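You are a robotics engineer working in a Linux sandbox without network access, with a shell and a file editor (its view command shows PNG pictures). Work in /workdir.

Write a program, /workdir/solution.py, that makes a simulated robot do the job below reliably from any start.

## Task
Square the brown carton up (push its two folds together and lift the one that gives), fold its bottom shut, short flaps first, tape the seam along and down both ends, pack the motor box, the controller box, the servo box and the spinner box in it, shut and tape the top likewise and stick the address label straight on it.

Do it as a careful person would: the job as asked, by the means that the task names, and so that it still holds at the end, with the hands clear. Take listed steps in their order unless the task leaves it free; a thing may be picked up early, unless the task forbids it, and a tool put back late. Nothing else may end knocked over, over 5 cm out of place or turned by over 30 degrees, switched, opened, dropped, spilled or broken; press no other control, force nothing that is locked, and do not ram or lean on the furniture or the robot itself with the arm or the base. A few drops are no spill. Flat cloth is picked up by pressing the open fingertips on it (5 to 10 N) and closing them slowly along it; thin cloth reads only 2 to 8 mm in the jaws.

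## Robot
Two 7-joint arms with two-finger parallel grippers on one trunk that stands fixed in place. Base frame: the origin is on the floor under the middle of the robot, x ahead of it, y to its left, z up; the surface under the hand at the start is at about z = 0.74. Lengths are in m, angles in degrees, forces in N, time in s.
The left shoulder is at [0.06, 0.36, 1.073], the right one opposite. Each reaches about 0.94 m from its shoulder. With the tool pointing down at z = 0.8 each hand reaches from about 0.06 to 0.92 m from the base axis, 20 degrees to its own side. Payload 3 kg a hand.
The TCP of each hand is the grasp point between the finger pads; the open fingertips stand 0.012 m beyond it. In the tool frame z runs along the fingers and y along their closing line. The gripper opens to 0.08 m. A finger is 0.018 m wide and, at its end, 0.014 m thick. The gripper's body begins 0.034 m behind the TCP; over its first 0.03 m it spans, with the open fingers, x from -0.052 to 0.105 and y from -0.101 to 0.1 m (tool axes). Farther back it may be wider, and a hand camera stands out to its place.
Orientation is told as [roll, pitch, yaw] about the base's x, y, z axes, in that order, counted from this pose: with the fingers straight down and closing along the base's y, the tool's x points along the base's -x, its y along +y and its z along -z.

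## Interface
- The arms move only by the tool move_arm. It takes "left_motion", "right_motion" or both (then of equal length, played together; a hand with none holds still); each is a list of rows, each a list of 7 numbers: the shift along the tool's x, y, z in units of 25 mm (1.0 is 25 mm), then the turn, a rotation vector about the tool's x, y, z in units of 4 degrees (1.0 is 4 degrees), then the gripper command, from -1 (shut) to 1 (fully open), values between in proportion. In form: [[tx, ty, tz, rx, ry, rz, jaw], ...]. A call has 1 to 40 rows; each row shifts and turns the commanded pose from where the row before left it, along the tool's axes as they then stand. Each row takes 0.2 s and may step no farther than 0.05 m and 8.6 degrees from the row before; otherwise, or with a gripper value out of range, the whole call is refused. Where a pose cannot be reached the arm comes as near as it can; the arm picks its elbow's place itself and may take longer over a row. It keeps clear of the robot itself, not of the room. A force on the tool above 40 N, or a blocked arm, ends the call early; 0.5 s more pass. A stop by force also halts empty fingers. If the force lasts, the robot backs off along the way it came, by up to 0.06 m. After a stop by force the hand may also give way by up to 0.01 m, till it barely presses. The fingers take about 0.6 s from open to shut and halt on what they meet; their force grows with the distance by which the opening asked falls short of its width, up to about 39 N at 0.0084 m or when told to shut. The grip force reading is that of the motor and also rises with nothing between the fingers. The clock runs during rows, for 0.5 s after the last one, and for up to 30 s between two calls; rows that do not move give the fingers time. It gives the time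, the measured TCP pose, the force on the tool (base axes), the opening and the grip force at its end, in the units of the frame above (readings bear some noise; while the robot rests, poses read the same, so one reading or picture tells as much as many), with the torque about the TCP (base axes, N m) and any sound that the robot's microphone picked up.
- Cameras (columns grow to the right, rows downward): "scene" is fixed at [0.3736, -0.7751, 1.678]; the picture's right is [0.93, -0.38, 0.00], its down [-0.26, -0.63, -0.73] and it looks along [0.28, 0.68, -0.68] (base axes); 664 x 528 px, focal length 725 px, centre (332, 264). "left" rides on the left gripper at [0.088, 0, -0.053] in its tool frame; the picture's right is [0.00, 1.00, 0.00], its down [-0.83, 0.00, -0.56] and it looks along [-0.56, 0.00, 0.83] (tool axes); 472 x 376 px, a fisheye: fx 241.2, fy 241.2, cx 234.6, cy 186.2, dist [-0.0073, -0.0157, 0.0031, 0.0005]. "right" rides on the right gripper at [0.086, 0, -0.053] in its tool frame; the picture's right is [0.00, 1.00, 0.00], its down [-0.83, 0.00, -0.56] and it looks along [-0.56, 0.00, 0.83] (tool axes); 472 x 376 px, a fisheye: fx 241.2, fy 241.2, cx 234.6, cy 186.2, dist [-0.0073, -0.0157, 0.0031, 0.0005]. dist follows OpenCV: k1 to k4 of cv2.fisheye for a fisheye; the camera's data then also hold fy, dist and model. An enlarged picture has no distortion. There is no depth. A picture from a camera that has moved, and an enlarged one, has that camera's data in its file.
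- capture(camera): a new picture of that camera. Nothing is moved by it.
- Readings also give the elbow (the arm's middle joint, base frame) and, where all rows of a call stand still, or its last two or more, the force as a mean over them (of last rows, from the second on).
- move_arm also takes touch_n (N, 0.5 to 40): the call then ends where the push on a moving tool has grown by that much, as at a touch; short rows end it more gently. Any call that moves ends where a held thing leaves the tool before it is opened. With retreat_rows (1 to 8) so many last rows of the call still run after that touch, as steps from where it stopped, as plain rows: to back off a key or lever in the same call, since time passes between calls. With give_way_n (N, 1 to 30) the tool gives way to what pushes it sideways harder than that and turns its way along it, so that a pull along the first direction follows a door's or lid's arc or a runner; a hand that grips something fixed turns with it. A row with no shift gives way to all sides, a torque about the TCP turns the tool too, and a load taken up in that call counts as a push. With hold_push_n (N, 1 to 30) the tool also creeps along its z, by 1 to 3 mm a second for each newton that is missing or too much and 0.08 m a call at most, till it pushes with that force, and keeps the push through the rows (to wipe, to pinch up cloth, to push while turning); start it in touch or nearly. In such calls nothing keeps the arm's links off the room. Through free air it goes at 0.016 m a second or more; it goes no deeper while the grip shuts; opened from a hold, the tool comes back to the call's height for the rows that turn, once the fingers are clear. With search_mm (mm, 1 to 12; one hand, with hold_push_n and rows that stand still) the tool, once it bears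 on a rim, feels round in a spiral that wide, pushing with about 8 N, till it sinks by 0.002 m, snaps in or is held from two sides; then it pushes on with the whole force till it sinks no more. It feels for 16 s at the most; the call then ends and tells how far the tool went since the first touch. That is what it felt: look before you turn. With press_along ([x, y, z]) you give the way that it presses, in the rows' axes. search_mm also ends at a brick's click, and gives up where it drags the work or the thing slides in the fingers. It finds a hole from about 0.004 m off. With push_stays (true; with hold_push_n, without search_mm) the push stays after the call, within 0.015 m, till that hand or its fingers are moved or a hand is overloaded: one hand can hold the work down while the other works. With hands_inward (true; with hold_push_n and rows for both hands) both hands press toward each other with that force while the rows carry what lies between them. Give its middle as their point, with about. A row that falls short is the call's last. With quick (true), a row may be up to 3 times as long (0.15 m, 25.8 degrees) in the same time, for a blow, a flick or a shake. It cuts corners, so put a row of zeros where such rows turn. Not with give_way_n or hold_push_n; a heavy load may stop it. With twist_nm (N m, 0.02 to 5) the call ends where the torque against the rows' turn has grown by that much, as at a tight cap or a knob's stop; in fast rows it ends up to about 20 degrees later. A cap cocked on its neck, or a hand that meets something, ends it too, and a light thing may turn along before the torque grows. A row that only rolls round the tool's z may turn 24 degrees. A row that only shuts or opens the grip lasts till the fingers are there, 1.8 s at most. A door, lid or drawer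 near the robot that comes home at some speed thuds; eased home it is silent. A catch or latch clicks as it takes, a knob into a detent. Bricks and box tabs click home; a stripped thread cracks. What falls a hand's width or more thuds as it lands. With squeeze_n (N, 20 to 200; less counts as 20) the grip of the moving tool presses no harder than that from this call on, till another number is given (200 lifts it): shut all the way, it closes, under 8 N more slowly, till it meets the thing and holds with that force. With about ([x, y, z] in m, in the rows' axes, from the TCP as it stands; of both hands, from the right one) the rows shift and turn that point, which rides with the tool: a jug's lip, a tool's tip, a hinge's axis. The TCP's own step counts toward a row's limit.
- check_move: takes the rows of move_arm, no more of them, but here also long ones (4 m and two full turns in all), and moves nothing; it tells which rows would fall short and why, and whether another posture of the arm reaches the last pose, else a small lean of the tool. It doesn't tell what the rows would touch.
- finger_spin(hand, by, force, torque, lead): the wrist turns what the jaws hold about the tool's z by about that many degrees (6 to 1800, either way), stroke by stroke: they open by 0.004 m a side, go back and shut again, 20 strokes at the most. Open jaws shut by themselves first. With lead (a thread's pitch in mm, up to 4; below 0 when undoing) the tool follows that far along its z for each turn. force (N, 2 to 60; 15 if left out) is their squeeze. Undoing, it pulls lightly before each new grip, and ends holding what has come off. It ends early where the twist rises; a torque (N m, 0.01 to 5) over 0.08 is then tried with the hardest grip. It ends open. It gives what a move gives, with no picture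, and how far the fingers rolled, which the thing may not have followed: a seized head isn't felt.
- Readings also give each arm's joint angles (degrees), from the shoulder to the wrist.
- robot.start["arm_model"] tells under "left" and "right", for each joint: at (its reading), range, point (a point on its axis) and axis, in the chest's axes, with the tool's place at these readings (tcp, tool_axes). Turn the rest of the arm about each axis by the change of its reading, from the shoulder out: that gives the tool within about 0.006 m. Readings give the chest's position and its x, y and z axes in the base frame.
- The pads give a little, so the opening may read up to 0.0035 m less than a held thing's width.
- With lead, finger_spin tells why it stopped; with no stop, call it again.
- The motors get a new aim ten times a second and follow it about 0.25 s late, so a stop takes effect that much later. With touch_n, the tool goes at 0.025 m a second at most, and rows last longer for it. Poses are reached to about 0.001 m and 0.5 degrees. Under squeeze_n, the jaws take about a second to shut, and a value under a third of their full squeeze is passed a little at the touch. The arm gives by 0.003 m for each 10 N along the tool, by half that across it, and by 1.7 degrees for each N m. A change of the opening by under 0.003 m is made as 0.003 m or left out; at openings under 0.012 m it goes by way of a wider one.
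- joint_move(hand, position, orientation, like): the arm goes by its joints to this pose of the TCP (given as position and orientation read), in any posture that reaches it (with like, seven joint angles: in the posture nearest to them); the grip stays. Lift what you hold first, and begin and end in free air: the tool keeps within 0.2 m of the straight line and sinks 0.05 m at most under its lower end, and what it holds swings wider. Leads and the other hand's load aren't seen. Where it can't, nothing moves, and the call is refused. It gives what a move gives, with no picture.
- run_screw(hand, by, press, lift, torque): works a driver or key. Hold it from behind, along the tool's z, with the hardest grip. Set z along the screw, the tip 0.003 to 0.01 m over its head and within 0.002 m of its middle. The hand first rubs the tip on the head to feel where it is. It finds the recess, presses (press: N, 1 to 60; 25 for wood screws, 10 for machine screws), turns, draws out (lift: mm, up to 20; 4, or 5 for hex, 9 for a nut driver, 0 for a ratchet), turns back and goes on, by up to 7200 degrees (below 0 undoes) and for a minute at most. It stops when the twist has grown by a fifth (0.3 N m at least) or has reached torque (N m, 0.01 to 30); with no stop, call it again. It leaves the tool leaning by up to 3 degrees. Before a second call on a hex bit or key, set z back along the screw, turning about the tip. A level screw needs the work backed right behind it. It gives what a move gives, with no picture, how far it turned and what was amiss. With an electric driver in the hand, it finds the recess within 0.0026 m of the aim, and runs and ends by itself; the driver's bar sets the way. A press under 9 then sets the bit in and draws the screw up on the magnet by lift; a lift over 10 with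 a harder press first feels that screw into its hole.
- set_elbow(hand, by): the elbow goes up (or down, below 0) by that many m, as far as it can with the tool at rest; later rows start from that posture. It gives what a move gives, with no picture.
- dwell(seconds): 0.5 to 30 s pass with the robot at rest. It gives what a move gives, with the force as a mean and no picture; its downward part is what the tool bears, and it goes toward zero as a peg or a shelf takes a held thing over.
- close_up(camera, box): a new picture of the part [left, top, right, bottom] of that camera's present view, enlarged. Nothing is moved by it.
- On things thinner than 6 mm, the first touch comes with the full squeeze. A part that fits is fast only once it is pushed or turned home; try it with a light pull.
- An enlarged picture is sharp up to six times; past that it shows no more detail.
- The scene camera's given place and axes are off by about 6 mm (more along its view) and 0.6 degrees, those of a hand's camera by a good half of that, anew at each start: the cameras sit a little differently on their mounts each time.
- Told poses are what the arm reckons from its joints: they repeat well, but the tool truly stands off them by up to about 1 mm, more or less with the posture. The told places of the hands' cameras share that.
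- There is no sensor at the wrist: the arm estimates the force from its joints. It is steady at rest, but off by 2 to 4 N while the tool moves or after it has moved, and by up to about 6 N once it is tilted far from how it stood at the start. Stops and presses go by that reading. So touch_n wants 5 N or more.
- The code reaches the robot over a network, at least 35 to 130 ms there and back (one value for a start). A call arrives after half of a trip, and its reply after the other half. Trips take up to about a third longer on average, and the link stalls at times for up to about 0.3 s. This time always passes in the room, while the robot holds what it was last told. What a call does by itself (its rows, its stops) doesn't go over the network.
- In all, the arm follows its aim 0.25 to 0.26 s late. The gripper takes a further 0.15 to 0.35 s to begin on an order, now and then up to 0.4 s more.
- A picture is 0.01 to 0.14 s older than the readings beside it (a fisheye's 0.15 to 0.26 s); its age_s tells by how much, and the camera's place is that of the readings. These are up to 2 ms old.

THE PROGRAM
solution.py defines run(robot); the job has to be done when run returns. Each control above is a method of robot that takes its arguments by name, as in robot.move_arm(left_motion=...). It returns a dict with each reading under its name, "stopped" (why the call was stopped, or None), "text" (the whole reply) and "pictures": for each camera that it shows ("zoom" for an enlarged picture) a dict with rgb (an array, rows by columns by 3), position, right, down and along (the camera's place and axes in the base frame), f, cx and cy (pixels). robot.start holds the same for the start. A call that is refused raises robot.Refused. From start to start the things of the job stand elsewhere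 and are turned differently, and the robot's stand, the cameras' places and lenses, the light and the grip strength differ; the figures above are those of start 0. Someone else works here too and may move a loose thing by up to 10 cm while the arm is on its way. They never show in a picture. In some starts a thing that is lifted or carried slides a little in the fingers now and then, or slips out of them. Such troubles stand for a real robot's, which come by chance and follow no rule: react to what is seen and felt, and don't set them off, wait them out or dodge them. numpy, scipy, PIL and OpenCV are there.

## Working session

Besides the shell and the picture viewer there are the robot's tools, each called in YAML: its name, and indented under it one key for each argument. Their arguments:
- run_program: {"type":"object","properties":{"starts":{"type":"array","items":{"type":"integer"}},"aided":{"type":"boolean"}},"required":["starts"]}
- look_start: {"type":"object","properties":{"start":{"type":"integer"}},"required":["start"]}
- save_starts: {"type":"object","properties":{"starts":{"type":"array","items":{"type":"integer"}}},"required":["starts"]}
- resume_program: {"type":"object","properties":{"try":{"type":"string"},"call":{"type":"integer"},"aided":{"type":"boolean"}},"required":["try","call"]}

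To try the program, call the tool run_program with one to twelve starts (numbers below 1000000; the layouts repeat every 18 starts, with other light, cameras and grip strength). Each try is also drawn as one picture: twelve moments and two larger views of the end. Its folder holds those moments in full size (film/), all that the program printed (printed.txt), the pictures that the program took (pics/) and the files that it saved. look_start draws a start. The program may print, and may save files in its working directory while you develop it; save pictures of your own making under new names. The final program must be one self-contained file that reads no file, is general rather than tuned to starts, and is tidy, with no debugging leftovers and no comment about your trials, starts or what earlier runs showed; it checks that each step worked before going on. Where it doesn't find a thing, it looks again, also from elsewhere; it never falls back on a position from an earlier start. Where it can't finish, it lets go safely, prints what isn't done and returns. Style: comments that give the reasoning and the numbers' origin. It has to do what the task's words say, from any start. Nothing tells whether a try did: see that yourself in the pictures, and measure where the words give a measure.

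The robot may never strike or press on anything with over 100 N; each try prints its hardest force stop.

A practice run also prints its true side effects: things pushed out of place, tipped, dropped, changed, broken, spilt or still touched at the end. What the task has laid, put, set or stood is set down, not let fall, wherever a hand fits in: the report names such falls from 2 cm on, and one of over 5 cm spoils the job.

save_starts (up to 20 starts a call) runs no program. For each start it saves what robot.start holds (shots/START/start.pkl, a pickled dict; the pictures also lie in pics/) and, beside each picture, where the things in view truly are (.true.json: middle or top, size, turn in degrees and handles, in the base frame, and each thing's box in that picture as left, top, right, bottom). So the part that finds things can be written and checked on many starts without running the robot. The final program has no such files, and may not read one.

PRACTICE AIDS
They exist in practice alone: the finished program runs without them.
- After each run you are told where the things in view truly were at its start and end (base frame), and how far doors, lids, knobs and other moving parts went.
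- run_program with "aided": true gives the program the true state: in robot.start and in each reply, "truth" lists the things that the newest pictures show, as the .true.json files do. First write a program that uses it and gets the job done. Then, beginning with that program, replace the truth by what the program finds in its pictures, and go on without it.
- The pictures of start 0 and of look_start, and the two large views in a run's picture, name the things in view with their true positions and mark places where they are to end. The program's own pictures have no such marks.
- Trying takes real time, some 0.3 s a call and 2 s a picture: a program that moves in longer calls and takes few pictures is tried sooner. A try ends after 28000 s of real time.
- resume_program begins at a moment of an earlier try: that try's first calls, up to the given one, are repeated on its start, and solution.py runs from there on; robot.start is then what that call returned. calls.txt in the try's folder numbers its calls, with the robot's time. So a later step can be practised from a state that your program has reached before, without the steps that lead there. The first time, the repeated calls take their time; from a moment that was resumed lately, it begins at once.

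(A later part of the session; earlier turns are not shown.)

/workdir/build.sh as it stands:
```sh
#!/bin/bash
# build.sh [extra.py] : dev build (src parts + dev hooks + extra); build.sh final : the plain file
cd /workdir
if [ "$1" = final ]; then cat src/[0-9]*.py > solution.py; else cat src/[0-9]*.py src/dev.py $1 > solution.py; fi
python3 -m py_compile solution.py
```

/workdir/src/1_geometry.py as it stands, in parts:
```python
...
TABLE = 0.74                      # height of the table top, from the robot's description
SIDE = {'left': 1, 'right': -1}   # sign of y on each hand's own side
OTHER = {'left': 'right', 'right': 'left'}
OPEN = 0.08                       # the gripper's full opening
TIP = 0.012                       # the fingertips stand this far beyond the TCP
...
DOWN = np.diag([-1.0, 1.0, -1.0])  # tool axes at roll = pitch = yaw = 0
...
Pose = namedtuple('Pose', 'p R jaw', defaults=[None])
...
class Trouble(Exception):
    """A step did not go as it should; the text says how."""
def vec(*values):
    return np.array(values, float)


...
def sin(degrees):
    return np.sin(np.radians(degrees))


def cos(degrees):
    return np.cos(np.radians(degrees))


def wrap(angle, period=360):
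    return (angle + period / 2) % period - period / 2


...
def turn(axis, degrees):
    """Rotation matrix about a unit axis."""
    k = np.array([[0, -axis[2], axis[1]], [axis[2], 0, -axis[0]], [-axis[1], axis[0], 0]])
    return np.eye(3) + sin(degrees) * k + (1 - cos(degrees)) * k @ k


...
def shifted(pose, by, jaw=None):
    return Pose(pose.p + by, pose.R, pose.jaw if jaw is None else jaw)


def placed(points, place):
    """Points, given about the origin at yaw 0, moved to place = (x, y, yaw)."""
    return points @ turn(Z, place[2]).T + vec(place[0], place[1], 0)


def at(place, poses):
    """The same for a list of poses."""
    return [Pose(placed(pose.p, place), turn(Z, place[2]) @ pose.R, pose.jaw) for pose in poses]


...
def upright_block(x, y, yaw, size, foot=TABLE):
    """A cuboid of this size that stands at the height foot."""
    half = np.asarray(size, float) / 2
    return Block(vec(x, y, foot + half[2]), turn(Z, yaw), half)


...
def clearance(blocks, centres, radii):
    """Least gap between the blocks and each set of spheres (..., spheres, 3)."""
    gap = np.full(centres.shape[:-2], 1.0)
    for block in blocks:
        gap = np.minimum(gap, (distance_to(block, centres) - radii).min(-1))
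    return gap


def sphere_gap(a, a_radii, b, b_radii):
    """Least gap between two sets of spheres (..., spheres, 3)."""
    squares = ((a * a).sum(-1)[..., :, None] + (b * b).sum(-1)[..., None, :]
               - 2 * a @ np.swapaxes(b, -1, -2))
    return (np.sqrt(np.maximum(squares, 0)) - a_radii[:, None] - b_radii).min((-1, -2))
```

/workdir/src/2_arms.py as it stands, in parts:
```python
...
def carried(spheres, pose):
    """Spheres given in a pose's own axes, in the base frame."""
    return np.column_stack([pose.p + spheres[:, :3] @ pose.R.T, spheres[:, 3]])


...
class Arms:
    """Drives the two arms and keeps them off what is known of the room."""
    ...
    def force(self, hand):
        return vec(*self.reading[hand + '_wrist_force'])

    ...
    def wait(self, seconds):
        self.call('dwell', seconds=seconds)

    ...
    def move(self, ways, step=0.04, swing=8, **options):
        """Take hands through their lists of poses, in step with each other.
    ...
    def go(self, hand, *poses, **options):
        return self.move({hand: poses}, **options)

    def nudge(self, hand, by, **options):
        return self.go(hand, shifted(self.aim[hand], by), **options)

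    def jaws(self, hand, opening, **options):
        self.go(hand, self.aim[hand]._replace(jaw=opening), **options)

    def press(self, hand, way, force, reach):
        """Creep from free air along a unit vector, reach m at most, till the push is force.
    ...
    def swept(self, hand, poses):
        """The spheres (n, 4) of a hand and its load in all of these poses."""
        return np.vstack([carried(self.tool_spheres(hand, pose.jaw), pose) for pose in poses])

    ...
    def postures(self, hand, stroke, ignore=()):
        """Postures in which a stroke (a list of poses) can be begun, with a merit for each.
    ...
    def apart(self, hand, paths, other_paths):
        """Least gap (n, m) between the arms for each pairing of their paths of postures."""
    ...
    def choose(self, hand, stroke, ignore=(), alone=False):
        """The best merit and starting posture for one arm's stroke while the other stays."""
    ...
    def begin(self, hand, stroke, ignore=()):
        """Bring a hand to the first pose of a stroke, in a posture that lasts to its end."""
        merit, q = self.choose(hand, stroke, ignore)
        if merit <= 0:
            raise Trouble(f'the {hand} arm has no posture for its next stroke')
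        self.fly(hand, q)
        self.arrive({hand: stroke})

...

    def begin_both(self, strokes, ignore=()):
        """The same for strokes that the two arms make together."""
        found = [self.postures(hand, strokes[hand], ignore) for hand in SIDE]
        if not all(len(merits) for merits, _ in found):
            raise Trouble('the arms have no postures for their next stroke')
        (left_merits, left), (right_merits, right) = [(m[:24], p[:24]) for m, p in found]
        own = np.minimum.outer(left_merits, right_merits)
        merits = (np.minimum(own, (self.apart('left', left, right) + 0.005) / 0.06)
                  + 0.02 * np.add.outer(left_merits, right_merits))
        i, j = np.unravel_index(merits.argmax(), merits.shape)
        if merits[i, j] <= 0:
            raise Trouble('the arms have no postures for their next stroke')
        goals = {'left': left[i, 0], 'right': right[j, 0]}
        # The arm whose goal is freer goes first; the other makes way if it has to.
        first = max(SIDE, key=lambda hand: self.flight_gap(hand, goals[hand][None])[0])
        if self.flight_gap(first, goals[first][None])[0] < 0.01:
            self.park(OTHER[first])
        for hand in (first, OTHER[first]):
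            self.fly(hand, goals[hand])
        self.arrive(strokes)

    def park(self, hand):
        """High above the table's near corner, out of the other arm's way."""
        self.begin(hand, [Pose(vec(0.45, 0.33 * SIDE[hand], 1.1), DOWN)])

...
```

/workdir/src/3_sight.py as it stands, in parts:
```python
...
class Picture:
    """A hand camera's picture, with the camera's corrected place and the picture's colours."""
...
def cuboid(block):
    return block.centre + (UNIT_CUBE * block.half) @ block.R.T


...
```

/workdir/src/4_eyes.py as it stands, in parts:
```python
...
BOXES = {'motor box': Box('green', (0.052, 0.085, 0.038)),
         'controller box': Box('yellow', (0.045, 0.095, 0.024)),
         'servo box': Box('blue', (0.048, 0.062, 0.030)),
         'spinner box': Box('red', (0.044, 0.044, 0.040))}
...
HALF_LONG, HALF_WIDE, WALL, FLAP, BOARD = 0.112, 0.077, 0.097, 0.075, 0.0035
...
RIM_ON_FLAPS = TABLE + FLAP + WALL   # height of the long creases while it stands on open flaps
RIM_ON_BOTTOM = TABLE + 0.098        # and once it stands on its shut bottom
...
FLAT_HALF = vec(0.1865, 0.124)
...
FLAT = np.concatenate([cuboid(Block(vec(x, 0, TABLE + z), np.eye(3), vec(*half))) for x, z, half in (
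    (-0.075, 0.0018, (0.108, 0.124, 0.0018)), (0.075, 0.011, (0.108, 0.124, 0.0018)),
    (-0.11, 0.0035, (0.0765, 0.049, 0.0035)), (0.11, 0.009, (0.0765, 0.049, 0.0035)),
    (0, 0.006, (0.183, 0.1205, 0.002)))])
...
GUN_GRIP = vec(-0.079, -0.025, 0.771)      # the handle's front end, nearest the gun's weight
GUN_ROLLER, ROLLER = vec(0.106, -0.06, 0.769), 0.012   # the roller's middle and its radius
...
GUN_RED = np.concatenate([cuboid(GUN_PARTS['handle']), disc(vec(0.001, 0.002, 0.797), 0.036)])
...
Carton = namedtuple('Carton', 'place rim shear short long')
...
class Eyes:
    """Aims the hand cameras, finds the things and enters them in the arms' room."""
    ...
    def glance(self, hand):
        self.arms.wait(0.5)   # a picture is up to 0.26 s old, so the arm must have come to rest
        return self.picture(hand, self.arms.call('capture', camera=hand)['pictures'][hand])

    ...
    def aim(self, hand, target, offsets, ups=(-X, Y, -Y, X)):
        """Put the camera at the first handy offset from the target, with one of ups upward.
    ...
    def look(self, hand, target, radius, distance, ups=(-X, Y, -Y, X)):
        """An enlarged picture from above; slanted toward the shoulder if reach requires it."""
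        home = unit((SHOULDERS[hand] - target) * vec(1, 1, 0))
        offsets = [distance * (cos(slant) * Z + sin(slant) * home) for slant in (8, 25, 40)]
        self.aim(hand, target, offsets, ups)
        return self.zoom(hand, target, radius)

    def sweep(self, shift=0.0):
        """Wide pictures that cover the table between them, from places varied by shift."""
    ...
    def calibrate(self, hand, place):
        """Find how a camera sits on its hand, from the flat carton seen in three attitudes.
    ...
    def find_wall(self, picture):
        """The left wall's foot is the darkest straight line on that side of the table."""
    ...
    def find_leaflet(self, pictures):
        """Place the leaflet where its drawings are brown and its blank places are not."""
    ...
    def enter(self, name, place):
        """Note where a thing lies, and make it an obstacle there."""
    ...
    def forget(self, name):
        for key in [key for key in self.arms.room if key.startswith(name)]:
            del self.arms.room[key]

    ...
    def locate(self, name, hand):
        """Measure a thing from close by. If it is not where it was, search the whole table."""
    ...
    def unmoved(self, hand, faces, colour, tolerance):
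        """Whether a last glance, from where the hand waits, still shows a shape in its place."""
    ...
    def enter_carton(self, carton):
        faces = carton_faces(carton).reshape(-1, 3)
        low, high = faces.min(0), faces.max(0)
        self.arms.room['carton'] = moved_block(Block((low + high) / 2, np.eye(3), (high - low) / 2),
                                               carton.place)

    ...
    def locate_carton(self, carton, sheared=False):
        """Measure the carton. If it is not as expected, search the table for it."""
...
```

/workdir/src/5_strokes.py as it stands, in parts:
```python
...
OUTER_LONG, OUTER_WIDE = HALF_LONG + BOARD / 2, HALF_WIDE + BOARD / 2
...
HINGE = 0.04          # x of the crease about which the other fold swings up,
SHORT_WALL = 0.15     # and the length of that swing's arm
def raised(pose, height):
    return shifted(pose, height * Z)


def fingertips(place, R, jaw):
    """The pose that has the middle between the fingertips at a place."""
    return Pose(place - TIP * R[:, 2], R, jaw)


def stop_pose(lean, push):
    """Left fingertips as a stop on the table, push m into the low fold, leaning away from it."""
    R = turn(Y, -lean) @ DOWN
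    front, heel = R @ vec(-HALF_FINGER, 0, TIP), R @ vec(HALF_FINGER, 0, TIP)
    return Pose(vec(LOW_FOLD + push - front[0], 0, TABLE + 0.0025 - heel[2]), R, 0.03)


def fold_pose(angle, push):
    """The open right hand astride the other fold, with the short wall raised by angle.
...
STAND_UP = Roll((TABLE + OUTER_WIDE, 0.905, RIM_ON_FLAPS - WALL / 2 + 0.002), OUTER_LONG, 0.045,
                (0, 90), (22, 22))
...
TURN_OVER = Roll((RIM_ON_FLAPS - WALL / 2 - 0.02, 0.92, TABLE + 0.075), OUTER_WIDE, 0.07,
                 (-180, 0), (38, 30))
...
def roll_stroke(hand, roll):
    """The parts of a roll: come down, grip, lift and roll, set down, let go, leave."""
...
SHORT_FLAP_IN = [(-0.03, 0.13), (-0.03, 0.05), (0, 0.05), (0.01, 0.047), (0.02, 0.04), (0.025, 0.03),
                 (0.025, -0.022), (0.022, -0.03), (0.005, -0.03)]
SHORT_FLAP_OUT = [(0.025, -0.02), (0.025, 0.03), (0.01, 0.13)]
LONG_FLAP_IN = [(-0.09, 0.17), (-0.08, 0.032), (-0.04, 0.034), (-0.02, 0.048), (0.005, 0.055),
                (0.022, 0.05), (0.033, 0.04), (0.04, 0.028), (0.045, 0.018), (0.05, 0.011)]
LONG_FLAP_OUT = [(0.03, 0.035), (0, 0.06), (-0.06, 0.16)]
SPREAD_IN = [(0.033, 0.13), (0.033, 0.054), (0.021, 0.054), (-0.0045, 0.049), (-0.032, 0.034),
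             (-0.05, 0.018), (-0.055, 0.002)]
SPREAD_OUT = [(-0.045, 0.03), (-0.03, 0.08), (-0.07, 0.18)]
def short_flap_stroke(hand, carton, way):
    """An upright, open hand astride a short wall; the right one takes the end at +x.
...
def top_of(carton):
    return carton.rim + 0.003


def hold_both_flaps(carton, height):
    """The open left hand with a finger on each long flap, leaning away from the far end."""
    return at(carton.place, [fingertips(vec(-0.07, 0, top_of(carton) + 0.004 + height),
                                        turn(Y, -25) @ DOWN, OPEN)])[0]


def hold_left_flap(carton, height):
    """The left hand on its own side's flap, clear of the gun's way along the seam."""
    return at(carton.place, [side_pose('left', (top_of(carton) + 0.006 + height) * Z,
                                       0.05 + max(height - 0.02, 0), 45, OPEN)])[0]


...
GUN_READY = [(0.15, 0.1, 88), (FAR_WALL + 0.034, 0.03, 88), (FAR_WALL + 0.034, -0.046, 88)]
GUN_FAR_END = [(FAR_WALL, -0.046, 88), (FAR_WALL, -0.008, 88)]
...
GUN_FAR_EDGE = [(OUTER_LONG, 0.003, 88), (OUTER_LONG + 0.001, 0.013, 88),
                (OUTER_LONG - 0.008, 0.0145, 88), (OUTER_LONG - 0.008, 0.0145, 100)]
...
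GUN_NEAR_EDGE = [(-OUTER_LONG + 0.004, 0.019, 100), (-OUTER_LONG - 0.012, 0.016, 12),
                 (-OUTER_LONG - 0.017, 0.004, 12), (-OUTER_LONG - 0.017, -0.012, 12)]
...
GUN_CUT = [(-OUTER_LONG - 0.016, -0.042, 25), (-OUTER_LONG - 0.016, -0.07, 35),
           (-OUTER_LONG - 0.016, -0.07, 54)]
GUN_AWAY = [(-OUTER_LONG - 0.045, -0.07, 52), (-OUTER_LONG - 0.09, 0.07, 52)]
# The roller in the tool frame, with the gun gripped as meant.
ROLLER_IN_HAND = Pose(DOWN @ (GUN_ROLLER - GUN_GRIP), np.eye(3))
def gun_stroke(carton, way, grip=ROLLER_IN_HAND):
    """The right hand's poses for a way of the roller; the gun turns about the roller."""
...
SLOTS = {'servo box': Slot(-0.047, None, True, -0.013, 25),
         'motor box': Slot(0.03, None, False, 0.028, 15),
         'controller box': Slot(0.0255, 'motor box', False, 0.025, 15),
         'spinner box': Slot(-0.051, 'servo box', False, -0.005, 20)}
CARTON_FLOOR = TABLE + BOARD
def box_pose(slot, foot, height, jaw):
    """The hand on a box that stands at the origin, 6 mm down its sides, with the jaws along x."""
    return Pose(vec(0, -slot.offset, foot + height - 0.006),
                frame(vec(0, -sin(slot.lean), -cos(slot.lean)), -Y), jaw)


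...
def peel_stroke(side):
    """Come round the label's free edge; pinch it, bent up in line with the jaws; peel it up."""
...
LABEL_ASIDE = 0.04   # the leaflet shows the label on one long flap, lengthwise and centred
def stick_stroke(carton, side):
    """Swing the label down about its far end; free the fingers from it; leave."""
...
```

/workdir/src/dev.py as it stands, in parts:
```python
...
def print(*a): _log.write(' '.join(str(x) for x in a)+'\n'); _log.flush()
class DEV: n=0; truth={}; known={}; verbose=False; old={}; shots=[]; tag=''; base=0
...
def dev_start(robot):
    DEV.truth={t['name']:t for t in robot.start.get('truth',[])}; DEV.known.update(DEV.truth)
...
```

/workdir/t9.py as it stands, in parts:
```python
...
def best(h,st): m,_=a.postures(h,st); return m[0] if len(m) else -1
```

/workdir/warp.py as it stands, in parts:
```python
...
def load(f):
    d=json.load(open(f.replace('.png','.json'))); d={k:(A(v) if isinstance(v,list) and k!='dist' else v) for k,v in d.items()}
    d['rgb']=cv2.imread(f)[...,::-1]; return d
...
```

```bash
cd /workdir; python3 - <<'E'
p='src/2_arms.py'; s=open(p).read()
old=s[s.index("    def begin_both("):s.index("        # The arm whose goal is freer")]
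new='''    def choose_both(self, strokes, ignore=()):
        """The best merit and starting postures for strokes that the two arms make together."""
        found = [self.postures(hand, strokes[hand], ignore) for hand in SIDE]
        if not all(len(merits) for merits, _ in found):
            return -1.0, None
        (left_merits, left), (right_merits, right) = [(m[:24], p[:24]) for m, p in found]
        own = np.minimum.outer(left_merits, right_merits)
        merits = (np.minimum(own, (self.apart('left', left, right) + 0.005) / 0.06)
                  + 0.02 * own * np.add.outer(left_merits, right_merits).clip(0))
        i, j = np.unravel_index(merits.argmax(), merits.shape)
        return merits[i, j], {'left': left[i, 0], 'right': right[j, 0]}

    def begin_both(self, strokes, ignore=()):
        merit, goals = self.choose_both(strokes, ignore)
        if merit <= 0:
            raise Trouble('the arms have no postures for their next stroke')
'''
s=s.replace(old,new)
open(p,'w').write(s)
E
cat > src/6_job.py <<'E'
# ======================================================================================
# The job
# ======================================================================================

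# Where the flat carton can be squared and stood up, and where it can then be taped: there the
# right arm reaches past the far end, and still has room at the near end. The first is the best.
SQUARING_SITES = [vec(*site) for site in product(
    (0.44, 0.42, 0.46, 0.48, 0.5), (-0.15, -0.13, -0.17, -0.11, -0.19, -0.09, -0.21, -0.07, -0.05, -0.03),
    (-90, -84, -96))]
TAPING_SITES = [vec(*site) for site in product(
    (0.59, 0.58, 0.6), (-0.02, -0.03, -0.01, -0.04, 0.0, -0.05, -0.06), (-11, -14, -8))]
ROOM = 0.012   # kept between a working hand and other things
# Nothing is slid over the table's near edge toward the robot's base.
NEAR_EDGE = upright_block(-0.33, 0, 0, (1, 2, 0.2))


def footprint(half_x, half_y, heights):
    """Points (as spheres of radius 0) that fill a rectangle, at each of the heights."""
    xs, ys = (np.linspace(-half, half, int(2 * half / 0.03) + 2) for half in (half_x, half_y))
    return vec(*product(xs, ys, heights, [0]))


def spheres_at(place, spheres):
    return carried(spheres, Pose(vec(*place[:2], 0), turn(Z, place[2])))


def both(stroke, *arguments):
    return {hand: stroke(hand, *arguments) for hand in SIDE}


def opened_on(site):
    """The carton as it lies after being squared at a site: it springs back by some 10 degrees."""
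    return Carton(vec(*placed(vec(HINGE - OUTER_LONG + 0.012, 0, 0), site)[:2], site[2]),
                  None, 10, (0, 0), (0, 0))


def roll_strokes(roll, carton):
    """Both hands' strokes for a roll, part by part. A lying carton is held by its short walls."""
    place = carton.place + vec(0, 0, 90 if carton.rim is None else 0)
    parts = zip(*[roll_stroke(hand, roll) for hand in SIDE])
    return [{hand: at(place, poses) for hand, poses in zip(SIDE, part)} for part in parts]


def joined(parts):
    return {hand: [pose for part in parts for pose in part[hand]] for hand in SIDE}


class Job:
    """The steps of the job. Each begins by looking, so that it can be tried again."""

    def __init__(self, robot):
        self.arms = Arms(robot)
        self.eyes = Eyes(self.arms)
        self.carton = None                 # the opened carton as last measured
        self.reserved = np.empty((0, 4))   # spheres that the work at the chosen sites sweeps
        self.packed = []

    # ---- looking round ----

    def survey(self):
        arms, eyes = self.arms, self.eyes
        pictures = eyes.sweep()
        eyes.find_wall(pictures[2])
        eyes.find_leaflet(pictures[1:])
        for name in ('flat', 'gun', 'label', *BOXES):
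            match, place = eyes.spot(name, pictures)
            if match > 0.5:
                eyes.enter(name, place)
        eyes.forget('unseen high')
        for hand, names in (('right', ['gun']), ('left', ['label', *BOXES])):
            arms.park(OTHER[hand])
            eyes.calibrate(hand, eyes.locate('flat', hand))
            for name in names:
                eyes.locate(name, hand)
        eyes.forget('unseen')

    # ---- making room ----

    def choose_site(self, sites, needs, workable):
        """Take the roomiest of the sites that the arms can work at, and clear it of boxes.

        needs holds the spheres that the work sweeps, about the origin."""
        arms = self.arms

        def boxes_in_way(spheres):
            return [name for name in BOXES if name in arms.room
                    and clearance([arms.room[name]], spheres[:, :3], spheres[:, 3]) < ROOM]

        def worth(site):
            spheres = spheres_at(site, needs)
            return (min(arms.gap(spheres, ('table', 'carton', *BOXES)), 2 * ROOM)
                    - ROOM / 2 * len(boxes_in_way(spheres))
                    - 0.03 * np.linalg.norm((site - sites[0]) * vec(2, 1, 0.004)))
        for site in sorted(sites, key=worth, reverse=True)[:20]:
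            spheres = spheres_at(site, needs)
            if arms.gap(spheres, ('table', 'carton', *BOXES)) > 0 and workable(site) > 0.25:
                self.reserved = spheres
                for name in boxes_in_way(spheres):
                    self.move_aside(name)
                return site
        raise Trouble('there is no room to work on the carton')

    def plan_slide(self, spheres, start, goals, name):
        """The shortest of some random ways over the table to any goal, as a list of places."""
        blocks = self.arms.blocks(('table', name)) + [NEAR_EDGE]
        random, ways = self.arms.random, []
        for attempt in range(600):
            goal = goals[random.integers(len(goals))].copy()
            goal[2] = start[2] + wrap(goal[2] - start[2])
            stops = start + (goal - start) * np.sort(random.uniform(0, 1, (2, 3)), 0)
            stops[:, :2] += random.normal(0, min(attempt * 0.002, 0.07), (2, 2))
            corners = [start, *(stops if attempt else []), goal]
            way = np.vstack([np.linspace(a, b, int(np.abs((b - a) / (0.015, 0.015, 4)).max()) + 2)[1:]
                             for a, b in zip(corners, corners[1:])])
            centres = np.array([placed(spheres[:, :3], place) for place in [start, *way]])
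            gaps = clearance(blocks, centres, spheres[:, 3])
            travel = np.r_[0, np.linalg.norm(np.diff(centres, axis=0), axis=-1).mean(1).cumsum()]
            # Near a tight start or goal it is enough to draw away steadily.
            needed = np.minimum(gaps[0] + 0.1 * travel, gaps[-1] + 0.1 * (travel[-1] - travel))
            if (gaps > needed.clip(max=ROOM) - 0.002).all():
                ways.append((travel[-1], way))
            if len(ways) == 12 or (ways and len(goals) == 1 and attempt == 0):
                break
        if not ways:
            raise Trouble(f'there is no free way to slide the {name}')
        return min(ways, key=lambda found: found[0])[1]

    def reach_for_slide(self, name, outline, start, goals, grips):
        """Bring the handiest of the grips (hand, pose on the thing) over it, ready to slide it."""
        arms, options = self.arms, []
        for hand, grip in grips:
            way = self.plan_slide(np.vstack([outline, arms.swept(hand, [grip])]), start, goals, name)
            stroke = at(start, [raised(grip, 0.09), grip]) + [at(place, [grip])[0] for place in way]
            options.append((arms.choose(hand, stroke, [name], alone=True)[0], hand, stroke, way[-1]))
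            if options[-1][0] > 0.6:
                break
        _, hand, stroke, goal = max(options, key=lambda option: option[0])
        if arms.choose(hand, stroke, [name])[0] < 0.5:
            arms.park(OTHER[hand])
        arms.begin(hand, stroke, [name])
        return hand, stroke, goal

    def drag(self, hand, stroke, force):
        """Press the fingertips on a thing and take it along."""
        arms = self.arms
        arms.go(hand, raised(stroke[1], 0.02))
        arms.go(hand, raised(stroke[1], 0.003), step=0.006)
        arms.press(hand, -Z, force, 0.02)
        depth = arms.aim[hand].p[2] - stroke[1].p[2]
        arms.go(hand, *[raised(pose, depth) for pose in stroke[2:]])
        arms.nudge(hand, 0.09 * Z)

    def move_aside(self, name):
        """Slide a box to a free spot on the left hand's side."""
        arms, eyes = self.arms, self.eyes
        start = eyes.locate(name, 'left')
        width, length, height = eyes.sizes[name]
        blocks = arms.blocks(('table', name))

        def room(place):
            centre = vec(*place[:2], TABLE + 0.02)
            to_work = sphere_gap(centre[None], vec(0), self.reserved[:, :3], self.reserved[:, 3])
            return min(clearance(blocks, centre[None], 0), to_work + 0.02, 0.11)
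        spots = [vec(x, y, start[2]) for x, y in product(np.arange(0.38, 0.75, 0.03),
                                                         np.arange(0.12, 0.45, 0.03))]
        spots.sort(key=lambda spot: 0.05 * np.linalg.norm(spot - start) - room(spot))
        grips = [('left', fingertips((TABLE + height) * Z, turn(Z, yaw) @ DOWN, length - 0.028))
                 for yaw in (0, 180)]
        hand, stroke, goal = self.reach_for_slide(
            name, footprint(width / 2, length / 2, [TABLE + height / 2]), start, spots[:6], grips)
        if not eyes.unmoved(hand, cuboid(arms.room[name]), BOXES[name].colour, 0.005):
            raise Trouble(f'the {name} has been moved')
        self.drag(hand, stroke, 6)
        eyes.enter(name, goal)
        eyes.locate(name, hand)

    # ---- squaring the carton up ----

    def bring_flat(self):
        """Slide the flat carton to where both hands can work on it. Returns its place there."""
        arms, eyes = self.arms, self.eyes
        place = eyes.locate('flat', 'right')
        outline = footprint(*FLAT_HALF, [TABLE + 0.006])
        rolling = joined(roll_strokes(STAND_UP, opened_on(vec(0, 0, 0))))
        needs = np.vstack([outline, arms.swept('left', [stop_pose(4, -0.01), stop_pose(32, -0.01)]),
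                           arms.swept('right', [fold_pose(2, -0.015), fold_pose(20, 0)]),
                           *[arms.swept(hand, rolling[hand][::3]) for hand in SIDE]])
        site = self.choose_site(SQUARING_SITES, needs, lambda site: arms.choose_both(
            joined(roll_strokes(STAND_UP, opened_on(site))), ('carton', *BOXES))[0])
        grips = [(hand, fingertips((TABLE + 0.0115) * Z, turn(Z, yaw) @ DOWN, OPEN))
                 for hand in ('right', 'left') for yaw in (90, -90)]
        for _ in range(6):
            if np.linalg.norm(place[:2] - site[:2]) < 0.01 and abs(wrap(place[2] - site[2])) < 2.5:
                return place
            hand, stroke, goal = self.reach_for_slide('carton', outline, place, [site], grips)
            if eyes.unmoved(hand, placed(FLAT, place), 'card', 0.008):
                self.drag(hand, stroke, 9)
                eyes.enter('flat', goal)
            place = eyes.locate('flat', hand)
        raise Trouble('the flat carton does not follow the hand')

    def square_up(self):
        arms, eyes = self.arms, self.eyes
        place = self.bring_flat()

        def hands(lean, angle, push):
            return {'left': at(place, [stop_pose(lean, push)]), 'right': at(place, [fold_pose(angle, push)])}
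        near = hands(4, 2, -0.012)
        over, close = ({hand: [raised(near[hand][0], height)] for hand in SIDE} for height in (0.11, 0.02))
        arms.begin_both(joined([over, near, hands(4, 30, 0), hands(32, 83, 0)]), ['carton'])
        if not eyes.unmoved('right', placed(FLAT, place), 'card', 0.004):
            raise Trouble('the flat carton has been moved')
        arms.move(close)
        arms.move(near, step=0.01)
        # The folds give at about 25 N; the robot stops at 40 N. Each mm of push adds some 2 N.
        push = 0.01
        for _ in range(4):
            arms.move(hands(4, 2, push), step=0.003)
            squeeze = (arms.force('right') - arms.force('left')) @ turn(Z, place[2]) @ X / 2
            if squeeze > 28.5:
                break
            push += min((30.5 - squeeze) / 2000, 0.005)
        # Once the walls part, little push is needed, and the stop has to lean out of their way.
        arms.move(joined([hands(np.clip(angle - 40, 4, 32), angle, np.interp(angle, (6, 24), (push, 0.007)))
                          for angle in (5, 8, 15, 20, 30, 45, 60, 70, 83)]), step=0.01, swing=3)
        # The right hand now bears on the fold and holds the carton down while the stop leaves.
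        stop = arms.aim['left']
        away = turn(Z, place[2]) @ -X
        arms.go('left', shifted(stop, 0.01 * away + 0.01 * Z), step=0.005)
        arms.go('left', *at(place, [raised(stop_pose(0, -0.07), 0.09), raised(stop_pose(0, -0.13), 0.2)]))
        # The creases spring back by some 50 degrees, so they are bent that far past square.
        ready = arms.aim['right']

        def swung(angle):
            return shifted(ready, SHORT_WALL * ((cos(83) - cos(angle)) * away + (sin(angle) - sin(83)) * Z))
        arms.go('right', *map(swung, (90, 100, 110, 120, 130)), step=0.01)
        arms.wait(1)
        arms.go('right', *[raised(swung(angle), 0.004) for angle in (120, 110, 100, 90)],
                shifted(swung(90), -0.03 * away + 0.07 * Z), step=0.012)
        del eyes.places['flat']
        self.look_at_carton(opened_on(place), sheared=True)

    def look_at_carton(self, expected=None, sheared=False):
        self.carton = self.eyes.locate_carton(expected or self.carton, sheared)
        return self.carton

    def roll_over(self, roll, result):
        """Take the carton between both hands, roll it in the air and set it down again."""
        arms = self.arms
        parts = roll_strokes(roll, self.carton)
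        arms.begin_both(joined(parts), ['carton'])
        for part, step in zip(parts, (0.025, 0.003, 0.02, 0.01, 0.003, 0.02)):
            arms.move(part, step=step, swing=6)
        self.look_at_carton(result, sheared=result.shear != 0)

    def stand_up(self):
        self.roll_over(STAND_UP, self.carton._replace(rim=RIM_ON_FLAPS))

    def turn_over(self):
        self.roll_over(TURN_OVER, Carton(self.carton.place, RIM_ON_BOTTOM, 0, (0, 0), (0, 0)))

    def bring_to_taping_site(self):
        """Pinch a long flap and lead the standing carton round till its seam points ahead."""
        arms = self.arms
        upright = Carton(vec(0, 0, 0), RIM_ON_BOTTOM, 0, (0, 0), (-45, -45))
        outline = footprint(OUTER_LONG, OUTER_WIDE, [TABLE + 0.01, TABLE + 0.07])
        rolling = joined(roll_strokes(TURN_OVER, upright))
        taping = gun_stroke(upright, GUN_READY + GUN_FAR_END + GUN_FAR_EDGE + GUN_NEAR_EDGE + GUN_CUT)
        needs = np.vstack([outline, arms.swept('right', taping[::3]),
                           *[carried(GUN_SPHERES, pose) for pose in taping[:4]],
                           *[arms.swept(hand, rolling[hand][::3] + rolling[hand][-3:]
                                        + short_flap_stroke(hand, upright, SHORT_FLAP_IN)) for hand in SIDE]])
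        site = self.choose_site(TAPING_SITES, needs, lambda site: arms.choose(
            'right', at(site, taping), ('carton', *BOXES), alone=True)[0])
        for _ in range(4):
            carton = self.carton
            if np.linalg.norm(carton.place[:2] - site[:2]) < 0.008 and abs(carton.place[2] - site[2]) < 2.5:
                return
            reach = FLAP - 0.015
            grip = Pose(vec(0, OUTER_WIDE - reach * sin(carton.long[0]), carton.rim + reach), DOWN, 0.05)
            hand, stroke, goal = self.reach_for_slide('carton', outline, carton.place, [site], [('left', grip)])
            arms.go(hand, stroke[1], step=0.02)
            arms.jaws(hand, 0)
            arms.go(hand, *[pose._replace(jaw=0) for pose in stroke[2:]])
            arms.jaws(hand, 0.05)
            arms.nudge(hand, 0.07 * Z)
            self.look_at_carton(carton._replace(place=goal))
        raise Trouble('the carton does not follow the hand')

    # ---- flaps ----

    def work_flaps(self, stroke, way_in, way_out, hold=0.0):
        """Both hands at once, so that their pushes cancel and the light carton stays put."""
        arms = self.arms
        arms.begin_both(both(stroke, self.carton, way_in + way_out), ['carton'])
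        arms.move(both(stroke, self.carton, way_in[1:2]), step=0.025)
        arms.move(both(stroke, self.carton, way_in[2:]), step=0.008)
        if hold:
            arms.wait(hold)
        arms.move(both(stroke, self.carton, way_out), step=0.015)

    def fold_short_flaps(self):
        self.work_flaps(short_flap_stroke, SHORT_FLAP_IN, SHORT_FLAP_OUT, hold=3)
        self.look_at_carton(self.carton._replace(shear=0.01, short=(98, 98)), sheared=True)

    def fold_long_flaps(self):
        self.work_flaps(long_flap_stroke, LONG_FLAP_IN, LONG_FLAP_OUT)
        self.look_at_carton(self.carton._replace(long=(40, 40)))

    def spread_long_flaps(self):
        self.work_flaps(spread_stroke, SPREAD_IN, SPREAD_OUT)
        self.look_at_carton(self.carton._replace(long=(-43, -43)))

    # ---- tape ----

    def take_gun(self):
        arms, eyes = self.arms, self.eyes
        place = eyes.locate('gun', 'right')
        grip = Pose(GUN_GRIP, DOWN, 0.06)
        stroke = at(place, [raised(grip, 0.1), grip, raised(grip, 0.22)])
        arms.begin('right', stroke, ['gun'])
        if not eyes.unmoved('right', placed(GUN_RED[:6], place), 'red', 0.004):
            raise Trouble('the gun has been moved')
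        arms.go('right', raised(stroke[1], 0.035))
        arms.go('right', stroke[1], step=0.01)
        arms.jaws('right', 0)
        eyes.glance('right')
        if not 0.017 < arms.width('right') < 0.026:
            raise Trouble('the gun is not in the hand')
        arms.load['right'] = GUN_SPHERES
        eyes.forget('gun')
        arms.nudge('right', 0.22 * Z, step=0.02)
        eyes.glance('right')

    def return_gun(self):
        arms, eyes = self.arms, self.eyes
        place = eyes.places['gun']
        grip = at(place, [Pose(GUN_GRIP, DOWN, 0)])[0]
        arms.begin('right', [raised(grip, 0.15), grip])
        eyes.glance('right')
        arms.go('right', raised(grip, 0.02), step=0.025)
        arms.go('right', grip, step=0.005)
        arms.jaws('right', 0.06)
        arms.load['right'] = np.empty((0, 4))
        eyes.enter('gun', place)
        arms.nudge('right', 0.12 * Z)

    def tape(self):
        """One strip: up the far wall, along the seam toward the robot, down the near wall."""
        arms, eyes = self.arms, self.eyes
        self.take_gun()
        carton = self.carton
        ahead = turn(Z, carton.place[2]) @ X
        whole = GUN_READY + GUN_FAR_END + GUN_FAR_EDGE + GUN_NEAR_EDGE + GUN_CUT + GUN_AWAY
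        holding = [hold_both_flaps(carton, height) for height in (0.15, 0.05, 0.006)]
        arms.begin('left', holding + [hold_both_flaps(carton, 0.04), hold_left_flap(carton, 0.05),
                                      hold_left_flap(carton, 0)], ['carton'])
        arms.go('left', holding[1])
        arms.go('left', holding[2], hold_both_flaps(carton, -0.005), step=0.008)
        eyes.enter_carton(carton._replace(long=(90, 90)))

        def lead(way, **options):
            arms.go('right', *gun_stroke(carton, way), **options)
        arms.begin('right', gun_stroke(carton, whole), ['carton'])
        eyes.glance('right')
        lead(GUN_READY, step=0.02)
        lead(GUN_FAR_END, step=0.006)
        lead(GUN_FAR_EDGE, step=0.005)
        pressing = ROLLER - 0.003
        lead([(OUTER_LONG - 0.008, pressing, 100), (OUTER_LONG - 0.05, pressing, 100)], step=0.008)
        # The tape now holds the flaps, and the left hand gets out of the gun's way.
        arms.go('left', hold_both_flaps(carton, 0.04), hold_left_flap(carton, 0.05), hold_left_flap(carton, 0.015))
        arms.go('left', hold_left_flap(carton, -0.004), step=0.005)
        lead([(-OUTER_LONG + 0.01, pressing, 100)], step=0.015)
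        lead(GUN_NEAR_EDGE, step=0.02)
        # This wall is stiff against the level gun: over 10 N would shove the carton, so the
        # robot holds the push at 7 N while the roller goes down.
        along = [float(v) for v in arms.aim['right'].R.T @ ahead]
        arms.go('right', *[arms.aim['right']] * 6, hold_push_n=7, press_along=along)
        arms.nudge('right', -0.03 * Z, step=0.004, hold_push_n=7, press_along=along)
        eyes.glance('right')
        arms.nudge('right', -0.005 * ahead)
        pose = arms.aim['right']
        roller = (pose.p + pose.R @ ROLLER_IN_HAND.p - vec(*carton.place[:2], 0)) @ ahead
        lead([(roller, -0.042, 12)] + [(roller, up, angle) for _, up, angle in GUN_CUT], step=0.01, swing=3)
        lead(GUN_AWAY[:1], step=0.005)
        lead(GUN_AWAY[1:], step=0.012)
        arms.go('left', hold_left_flap(carton, 0.1), step=0.02)
        self.return_gun()
        self.look_at_carton(carton._replace(long=(90, 90)))

    # ---- packing ----

    def pack(self, name):
        arms, eyes = self.arms, self.eyes
        slot = SLOTS[name]
        arms.park('right')
        place = eyes.locate(name, 'left')
        width, length, height = eyes.sizes[name]
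        span = length if slot.lengthwise else width
        grip = box_pose(slot, TABLE, height, min(span + 0.02, OPEN))
        options = []
        for quarter in range(4):
            if width == length or quarter % 2 == slot.lengthwise:
                stroke = at(place + vec(0, 0, 90 * quarter), [raised(grip, 0.08), grip, raised(grip, 0.15)])
                gap = arms.gap(arms.swept('left', stroke[:2]), ('table', name))
                options.append((min(arms.choose('left', stroke, [name])[0], gap / ROOM), stroke))
        merit, stroke = max(options, key=lambda option: option[0])
        if merit < 0.3:
            self.move_aside(name)
            raise Trouble(f'the {name} had to be moved before it could be gripped')
        arms.begin('left', stroke, [name])
        if not eyes.unmoved('left', cuboid(arms.room[name]), BOXES[name].colour, 0.004):
            raise Trouble(f'the {name} has been moved')
        arms.go('left', raised(stroke[1], 0.03))
        arms.go('left', stroke[1], step=0.008)
        arms.jaws('left', 0, squeeze_n=25)
        eyes.glance('left')
        if abs(arms.width('left') - span) > 0.005:
            raise Trouble(f'the {name} is not in the hand')
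        body = footprint(span / 2, (width + length - span) / 2, [TABLE, TABLE + height])
        arms.load['left'] = np.column_stack([(body[:, :3] - grip.p) @ grip.R, body[:, 3] + 0.005])
        eyes.forget(name)
        arms.nudge('left', 0.15 * Z, step=0.025)

        carton = self.carton
        foot = CARTON_FLOOR + (eyes.sizes[slot.below][2] if slot.below else 0)
        final = shifted(box_pose(slot, foot, height, 0), slot.y * Y)
        # It passes the rim 7 mm nearer the middle, where nothing is in its way yet.
        inward = -0.007 * np.sign(slot.y) * Y
        above = shifted(final, inward + (carton.rim + FLAP + 0.03 - foot) * Z)
        inside = shifted(final, inward + (carton.rim - 0.013 - foot) * Z)
        stroke = at(carton.place, [above, inside, raised(final, carton.rim - 0.016 - foot), raised(final, 0.006)])
        arms.begin('left', stroke, ['carton'])
        eyes.glance('left')
        arms.go('left', stroke[1], step=0.02)
        arms.go('left', stroke[2], step=0.004)
        arms.go('left', stroke[3], step=0.01)
        arms.press('left', -Z, 5, 0.016)
        arms.jaws('left', min(span + 0.016, OPEN))
        arms.load['left'] = np.empty((0, 4))
        arms.go('left', stroke[0]._replace(jaw=None), step=0.02)
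        eyes.glance('left')
        self.packed.append(name)

    # ---- the label ----

    def stick_label(self):
        arms, eyes = self.arms, self.eyes
        arms.park('right')
        place = eyes.locate('label', 'left')
        options = []
        for side in (1, -1):
            approach, peel = (at(place, part) for part in peel_stroke(side))
            gap = arms.gap(arms.swept('left', approach), ('label', 'feeder'))
            merit = min(arms.choose('left', approach + peel, ['label'])[0], gap / ROOM,
                        arms.choose('left', sum(stick_stroke(self.carton, side), []), ['carton'])[0])
            options.append((merit, side, approach, peel))
        _, side, approach, peel = max(options, key=lambda option: option[0])
        arms.begin('left', approach + peel, ['label'])
        arms.go('left', *approach[1:3], step=0.02)
        eyes.glance('left')
        arms.go('left', approach[3], step=0.005)
        arms.go('left', peel[0], squeeze_n=200)
        arms.wait(1.2)
        arms.go('left', peel[1], step=0.003)
        arms.go('left', *peel[2:], step=0.006)
        eyes.glance('left')
        arms.load['left'] = np.column_stack([
            (vec([0, 0, -0.02], [0, 0, -0.05]) + TIP * peel[-1].R[:, 2]) @ peel[-1].R, [0.035, 0.035]])
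        eyes.forget('label')

        down, free = stick_stroke(self.carton, side)
        arms.begin('left', down + free, ['carton'])
        arms.go('left', down[1], step=0.02)
        eyes.glance('left')
        arms.go('left', *down[2:], step=0.005)
        arms.load['left'] = np.empty((0, 4))
        arms.go('left', free[0])
        arms.wait(1)
        arms.go('left', free[1], step=0.004)
        arms.go('left', free[2], step=0.01)

    def press_label(self):
        arms, carton = self.arms, self.carton
        spots = at(carton.place, [fingertips(vec(x, LABEL_ASIDE, top_of(carton)), DOWN, 0.02)
                                  for x in (0.03, 0, -0.03)])
        arms.begin('left', [raised(spots[0], 0.06)] + spots, ['carton'])
        for spot in spots:
            arms.go('left', raised(spot, 0.015))
            arms.go('left', raised(spot, 0.003), step=0.006)
            arms.press('left', -Z, 9, 0.015)
            arms.nudge('left', 0.02 * Z, step=0.01)
        arms.nudge('left', 0.06 * Z)
        self.eyes.look('left', vec(*carton.place[:2], top_of(carton)), 0.15, 0.26)

    def hands_clear(self):
        for hand in SIDE:
            self.arms.park(hand)

    def steps(self):
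        """The job in its order, as (what it is called, how it is done)."""
        return [('look round', self.survey),
                ('square the carton up', self.square_up),
                ('stand it up', self.stand_up),
                ("fold the bottom's short flaps", self.fold_short_flaps),
                ('turn it to the gun', self.bring_to_taping_site),
                ("fold the bottom's long flaps", self.fold_long_flaps),
                ('tape the bottom', self.tape),
                ('turn it over', self.turn_over),
                ('spread the top flaps', self.spread_long_flaps),
                *[(f'pack the {name}', lambda name=name: self.pack(name)) for name in SLOTS],
                ('look at the packed carton', self.look_at_carton),
                ("fold the top's short flaps", self.fold_short_flaps),
                ("fold the top's long flaps", self.fold_long_flaps),
                ('tape the top', self.tape),
                ('stick the label on', self.stick_label),
                ('press the label down', self.press_label),
                ('take the hands clear', self.hands_clear)]


E
python3 - <<'E'
p='/workdir/src/5_strokes.py'; s=open(p).read()
s=s.replace('''# The roller in the tool frame''','''# Spheres that cover the held gun (tool frame): handle, roll and nose.
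GUN_SPHERES = vec(*[[*DOWN @ (vec(x, y, 0.769) - GUN_GRIP), radius] for x, y, radius in (
    (-0.17, -0.025, 0.02), (-0.135, -0.025, 0.02), (0.022, 0.022, 0.036), (-0.022, 0.022, 0.036),
    (0.022, -0.022, 0.036), (-0.022, -0.022, 0.036), (0.065, -0.033, 0.035), (0.098, -0.052, 0.03))])
# The roller in the tool frame''')
open(p,'w').write(s)
E
cat > devrun.py <<'E'
# dev driver: STOP = index of the last step to run; RESUME = pickled state (base64) or None
def _state(job,i):
    a,e=job.arms,job.eyes
    d=dict(i=i,n=DEV.n,known=DEV.known,job={k:v for k,v in job.__dict__.items() if k not in('arms','eyes')},
           arms={k:v for k,v in a.__dict__.items() if k not in('robot','reading')},
           eyes={k:v for k,v in e.__dict__.items() if k not in('arms','first')},
           first={h:({k:v for k,v in p.data.items() if k!='rgb'},p.tool) for h,p in e.first.items()})
    def plain(o):
        if isinstance(o,tuple) and hasattr(o,'_fields'): return ('__nt__',type(o).__name__,[plain(x) for x in o])
        if isinstance(o,dict): return {k:plain(v) for k,v in o.items()}
        if isinstance(o,(list,tuple)): return type(o)(plain(x) for x in o)
        return o
    import zlib
    open(f'state_{i:02d}.b64','w').write(base64.b64encode(zlib.compress(pickle.dumps(plain(d)))).decode())
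def _restore(robot,text):
    import zlib
    def rich(o):
        if isinstance(o,tuple) and len(o)==3 and isinstance(o[0],str) and o[0]=='__nt__': return globals()[o[1]](*[rich(x) for x in o[2]])
        if isinstance(o,dict): return {k:rich(v) for k,v in o.items()}
        if isinstance(o,(list,tuple)): return type(o)(rich(x) for x in o)
        return o
    d=rich(pickle.loads(zlib.decompress(base64.b64decode(text))))
    job=Job.__new__(Job); a=job.arms=Arms.__new__(Arms); e=job.eyes=Eyes.__new__(Eyes)
    for k,v in globals().get('DEFAULTS',{}).items(): setattr({'job':job,'arms':a,'eyes':e}[k.split('.')[0]],k.split('.')[1],v)
    job.__dict__.update(d['job']); a.__dict__.update(d['arms']); e.__dict__.update(d['eyes'])
    a.robot=robot; a.reading=robot.start; e.arms=a
    e.first={h:Picture({**data,'rgb':np.zeros((376,472,3))},tool,np.zeros(6),np.ones(3)) for h,(data,tool) in d['first'].items()}
    DEV.n=d['n']; DEV.known=d['known']
    return job,d['i']
def run(robot):
    job,first=_restore(robot,RESUME) if RESUME else (Job(robot),0)
    dev_start(robot); t0=_time.time()
    for i,(what,step) in enumerate(job.steps()):
        if i<first: continue
        _state(job,i)
        if i>STOP: break
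        DEV.tag=what; print(f'== {i} {what} (after call {DEV.n}, t={job.arms.reading["time_s"]}, real {_time.time()-t0:.0f})')
        try: job.attempt(step) if hasattr(job,'attempt') else step()
        except Exception as t:
            print('FAILED',repr(t),'' if isinstance(t,Trouble) else traceback.format_exc()[-900:])
            if hasattr(job,'let_go'): job.let_go()
            break
        if i==0:
            for h in SIDE: print('mount',h,job.eyes.mount[h]*[1e3,1e3,1e3,1,1,1])
    pickle.dump(DEV.known,open('known.pkl','wb'))
    print('END',DEV.n,job.arms.reading['time_s'],f'real {_time.time()-t0:.0f}')
E
cat >> src/dev.py <<'E'
def _true_carton():
    k=DEV.known; g=lambda n:k.get('brown carton '+n,{}).get('now',np.nan)
    f,b=k.get('brown carton'),k.get('brown carton back wall')
    if not f or not b: return None
    return (vec(*f['centre'])+vec(*b['centre']))/2,f['yaw'],g('left wall'),[round(g(f'{w} {e} flap')) for e in('bottom','top') for w in('right','left','back','front') if not np.isnan(g(f'{w} {e} flap'))]
_measure=Eyes.measure
def _measure2(s,*a,**k):
    m,c=_measure(s,*a,**k); t=_true_carton()
    print(f'carton {m:.2f}',c.place.round(3),f'sh{c.shear:.0f}',np.round(c.short),np.round(c.long),'' if t is None else f"err {(c.place[0]-t[0][0])*1000:.1f},{(c.place[1]-t[0][1])*1000:.1f},{wrap(c.place[2]-t[1],180):.1f} true lw{t[2]:.0f} {t[3]}")
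    return m,c
Eyes.measure=_measure2
_unm=Eyes.unmoved
def _unm2(s,*a):
    r=_unm(s,*a)
    if not r: print('MOVED?',a[0],a[2])
    return r
Eyes.unmoved=_unm2
E
cat > go.sh <<'E'
#!/bin/bash
# go.sh STOP [run-prefix step] : dev build that runs up to step STOP, optionally from the saved state before a step of a run
cd /workdir
if [ -n "$2" ]; then d=$(ls -d runs/${2}* | tail -1); f=$d/state_$(printf %02d $3).b64; R="'$(cat $f)'"
python3 -c "
import pickle,zlib,base64; print('resume', '$(basename $d)', 'call', pickle.loads(zlib.decompress(base64.b64decode(open('$f').read())))['n'])"; else R=None; fi
(echo "STOP=$1; RESUME=$R"; cat devrun.py) > /tmp/extra.py; ./build.sh /tmp/extra.py
E
chmod +x go.sh; ./go.sh 5
```

```text
(no output)
```

run_program:
  starts: [15]
  aided: true

```text
start 15: the program ran to its end; ended at 304 s after 216 calls; force stops 0; side effects: none; picture: runs/053_start15/film.png
truly, at the start (base frame, m): brown carton middle [0.557, -0.014, 0.742], turned -97.0 degrees; motor box middle [0.553, 0.176, 0.759], turned 133.0 degrees; brown carton inside top [0.515, -0.009, 0.818], turned -97.0 degrees; controller box middle [0.615, 0.366, 0.752], turned 172.0 degrees; servo box middle [0.74, 0.17, 0.755], turned 126.0 degrees; spinner box middle [0.753, 0.278, 0.76], turned 90.0 degrees; address label middle [0.868, 0.314, 0.815], turned -92.0 degrees; brown carton back wall middle [0.538, -0.163, 0.751], turned to 178.0 degrees (shut 90.0, open 0.0); brown carton back top flap middle [0.624, -0.174, 0.751], turned to 0.0 degrees (shut 90.0, open 0.0); brown carton back bottom flap middle [0.452, -0.152, 0.751], turned to 0.0 degrees (shut 90.0, open 0.0); brown carton front top flap middle [0.643, -0.025, 0.742],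 turned to 0.0 degrees (shut 90.0, open 0.0); brown carton left wall middle [0.561, 0.021, 0.748], turned to 2.0 degrees (shut 90.0, open 0.0); brown carton front bottom flap middle [0.471, -0.003, 0.742], turned to 0.0 degrees (shut 90.0, open 0.0); brown carton left top flap middle [0.643, 0.01, 0.748], turned to 0.0 degrees (shut 90.0, open 0.0); brown carton left bottom flap middle [0.48, 0.031, 0.748], turned to 0.0 degrees (shut 90.0, open 0.0); red tape gun middle [0.641, -0.413, 0.769], turned 35.0 degrees
truly, at the end (base frame, m): brown carton middle [0.571, -0.089, 0.864], turned -11.0 degrees; motor box middle [0.553, 0.176, 0.759], turned 133.0 degrees; brown carton inside top [0.586, -0.014, 0.906], turned -11.0 degrees; controller box middle [0.615, 0.366, 0.752], turned 172.0 degrees; servo box middle [0.74, 0.17, 0.755], turned 126.0 degrees; spinner box middle [0.753, 0.278, 0.76], turned 90.0 degrees; address label middle [0.868, 0.314, 0.815], turned -92.0 degrees; brown carton front bottom flap middle [0.571, -0.089, 0.95], turned to 0.1 degrees (shut 90.0, open 0.0); brown carton back bottom flap middle [0.607, 0.061, 0.95], turned to -0.2 degrees (shut 90.0, open 0.0); brown carton left bottom flap middle [0.516, -0.002, 0.901], turned to 100.3 degrees (shut 90.0, open 0.0); brown carton left wall middle [0.479, 0.007, 0.864], turned to 87.4 degrees (shut 90.0, open 0.0); brown carton back wall middle [0.607, 0.061, 0.864], turned to 92.6 degrees (shut 90.0, open 0.0); brown carton right bottom flap middle [0.662, -0.027, 0.902], turned to 99.1 degrees (shut 90.0, open 0.0); brown carton right wall middle [0.699, -0.036, 0.864], turned to 87.4 degrees (shut 90.0, open 0.0); brown carton left top flap middle [0.479, 0.007, 0.782], turned to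 0.0 degrees (shut 90.0, open 0.0); brown carton front top flap middle [0.571, -0.089, 0.778], turned to 0.4 degrees (shut 90.0, open 0.0)
truly, parts that move: brown carton back wall turns from 90 (shut) to 0 (open) degrees: 178 at the start, 45.9 to 178 on the way, 92.6 at the end; brown carton back top flap turns from 90 (shut) to 0 (open) degrees: 0 at the start, 0 to 0.5 on the way, 0.2 at the end; brown carton back bottom flap turns from 90 (shut) to 0 (open) degrees: 0 at the start, -0.3 to 0 on the way, -0.2 at the end; brown carton front top flap turns from 90 (shut) to 0 (open) degrees: 0 at the start, 0 to 0.4 on the way, 0.4 at the end; brown carton left wall turns from 90 (shut) to 0 (open) degrees: 2 at the start, 2 to 134.1 on the way, 87.4 at the end; brown carton front bottom flap turns from 90 (shut) to 0 (open) degrees: 0 at the start, 0 to 0.1 on the way, 0.1 at the end; brown carton left top flap turns from 90 (shut) to 0 (open) degrees: 0 at the start, 0 to 0 on the way, 0 at the end; brown carton left bottom flap turns from 90 (shut) to 0 (open) degrees: 0 at the start, 0 to 172 on the way, 100.3 at the end
```

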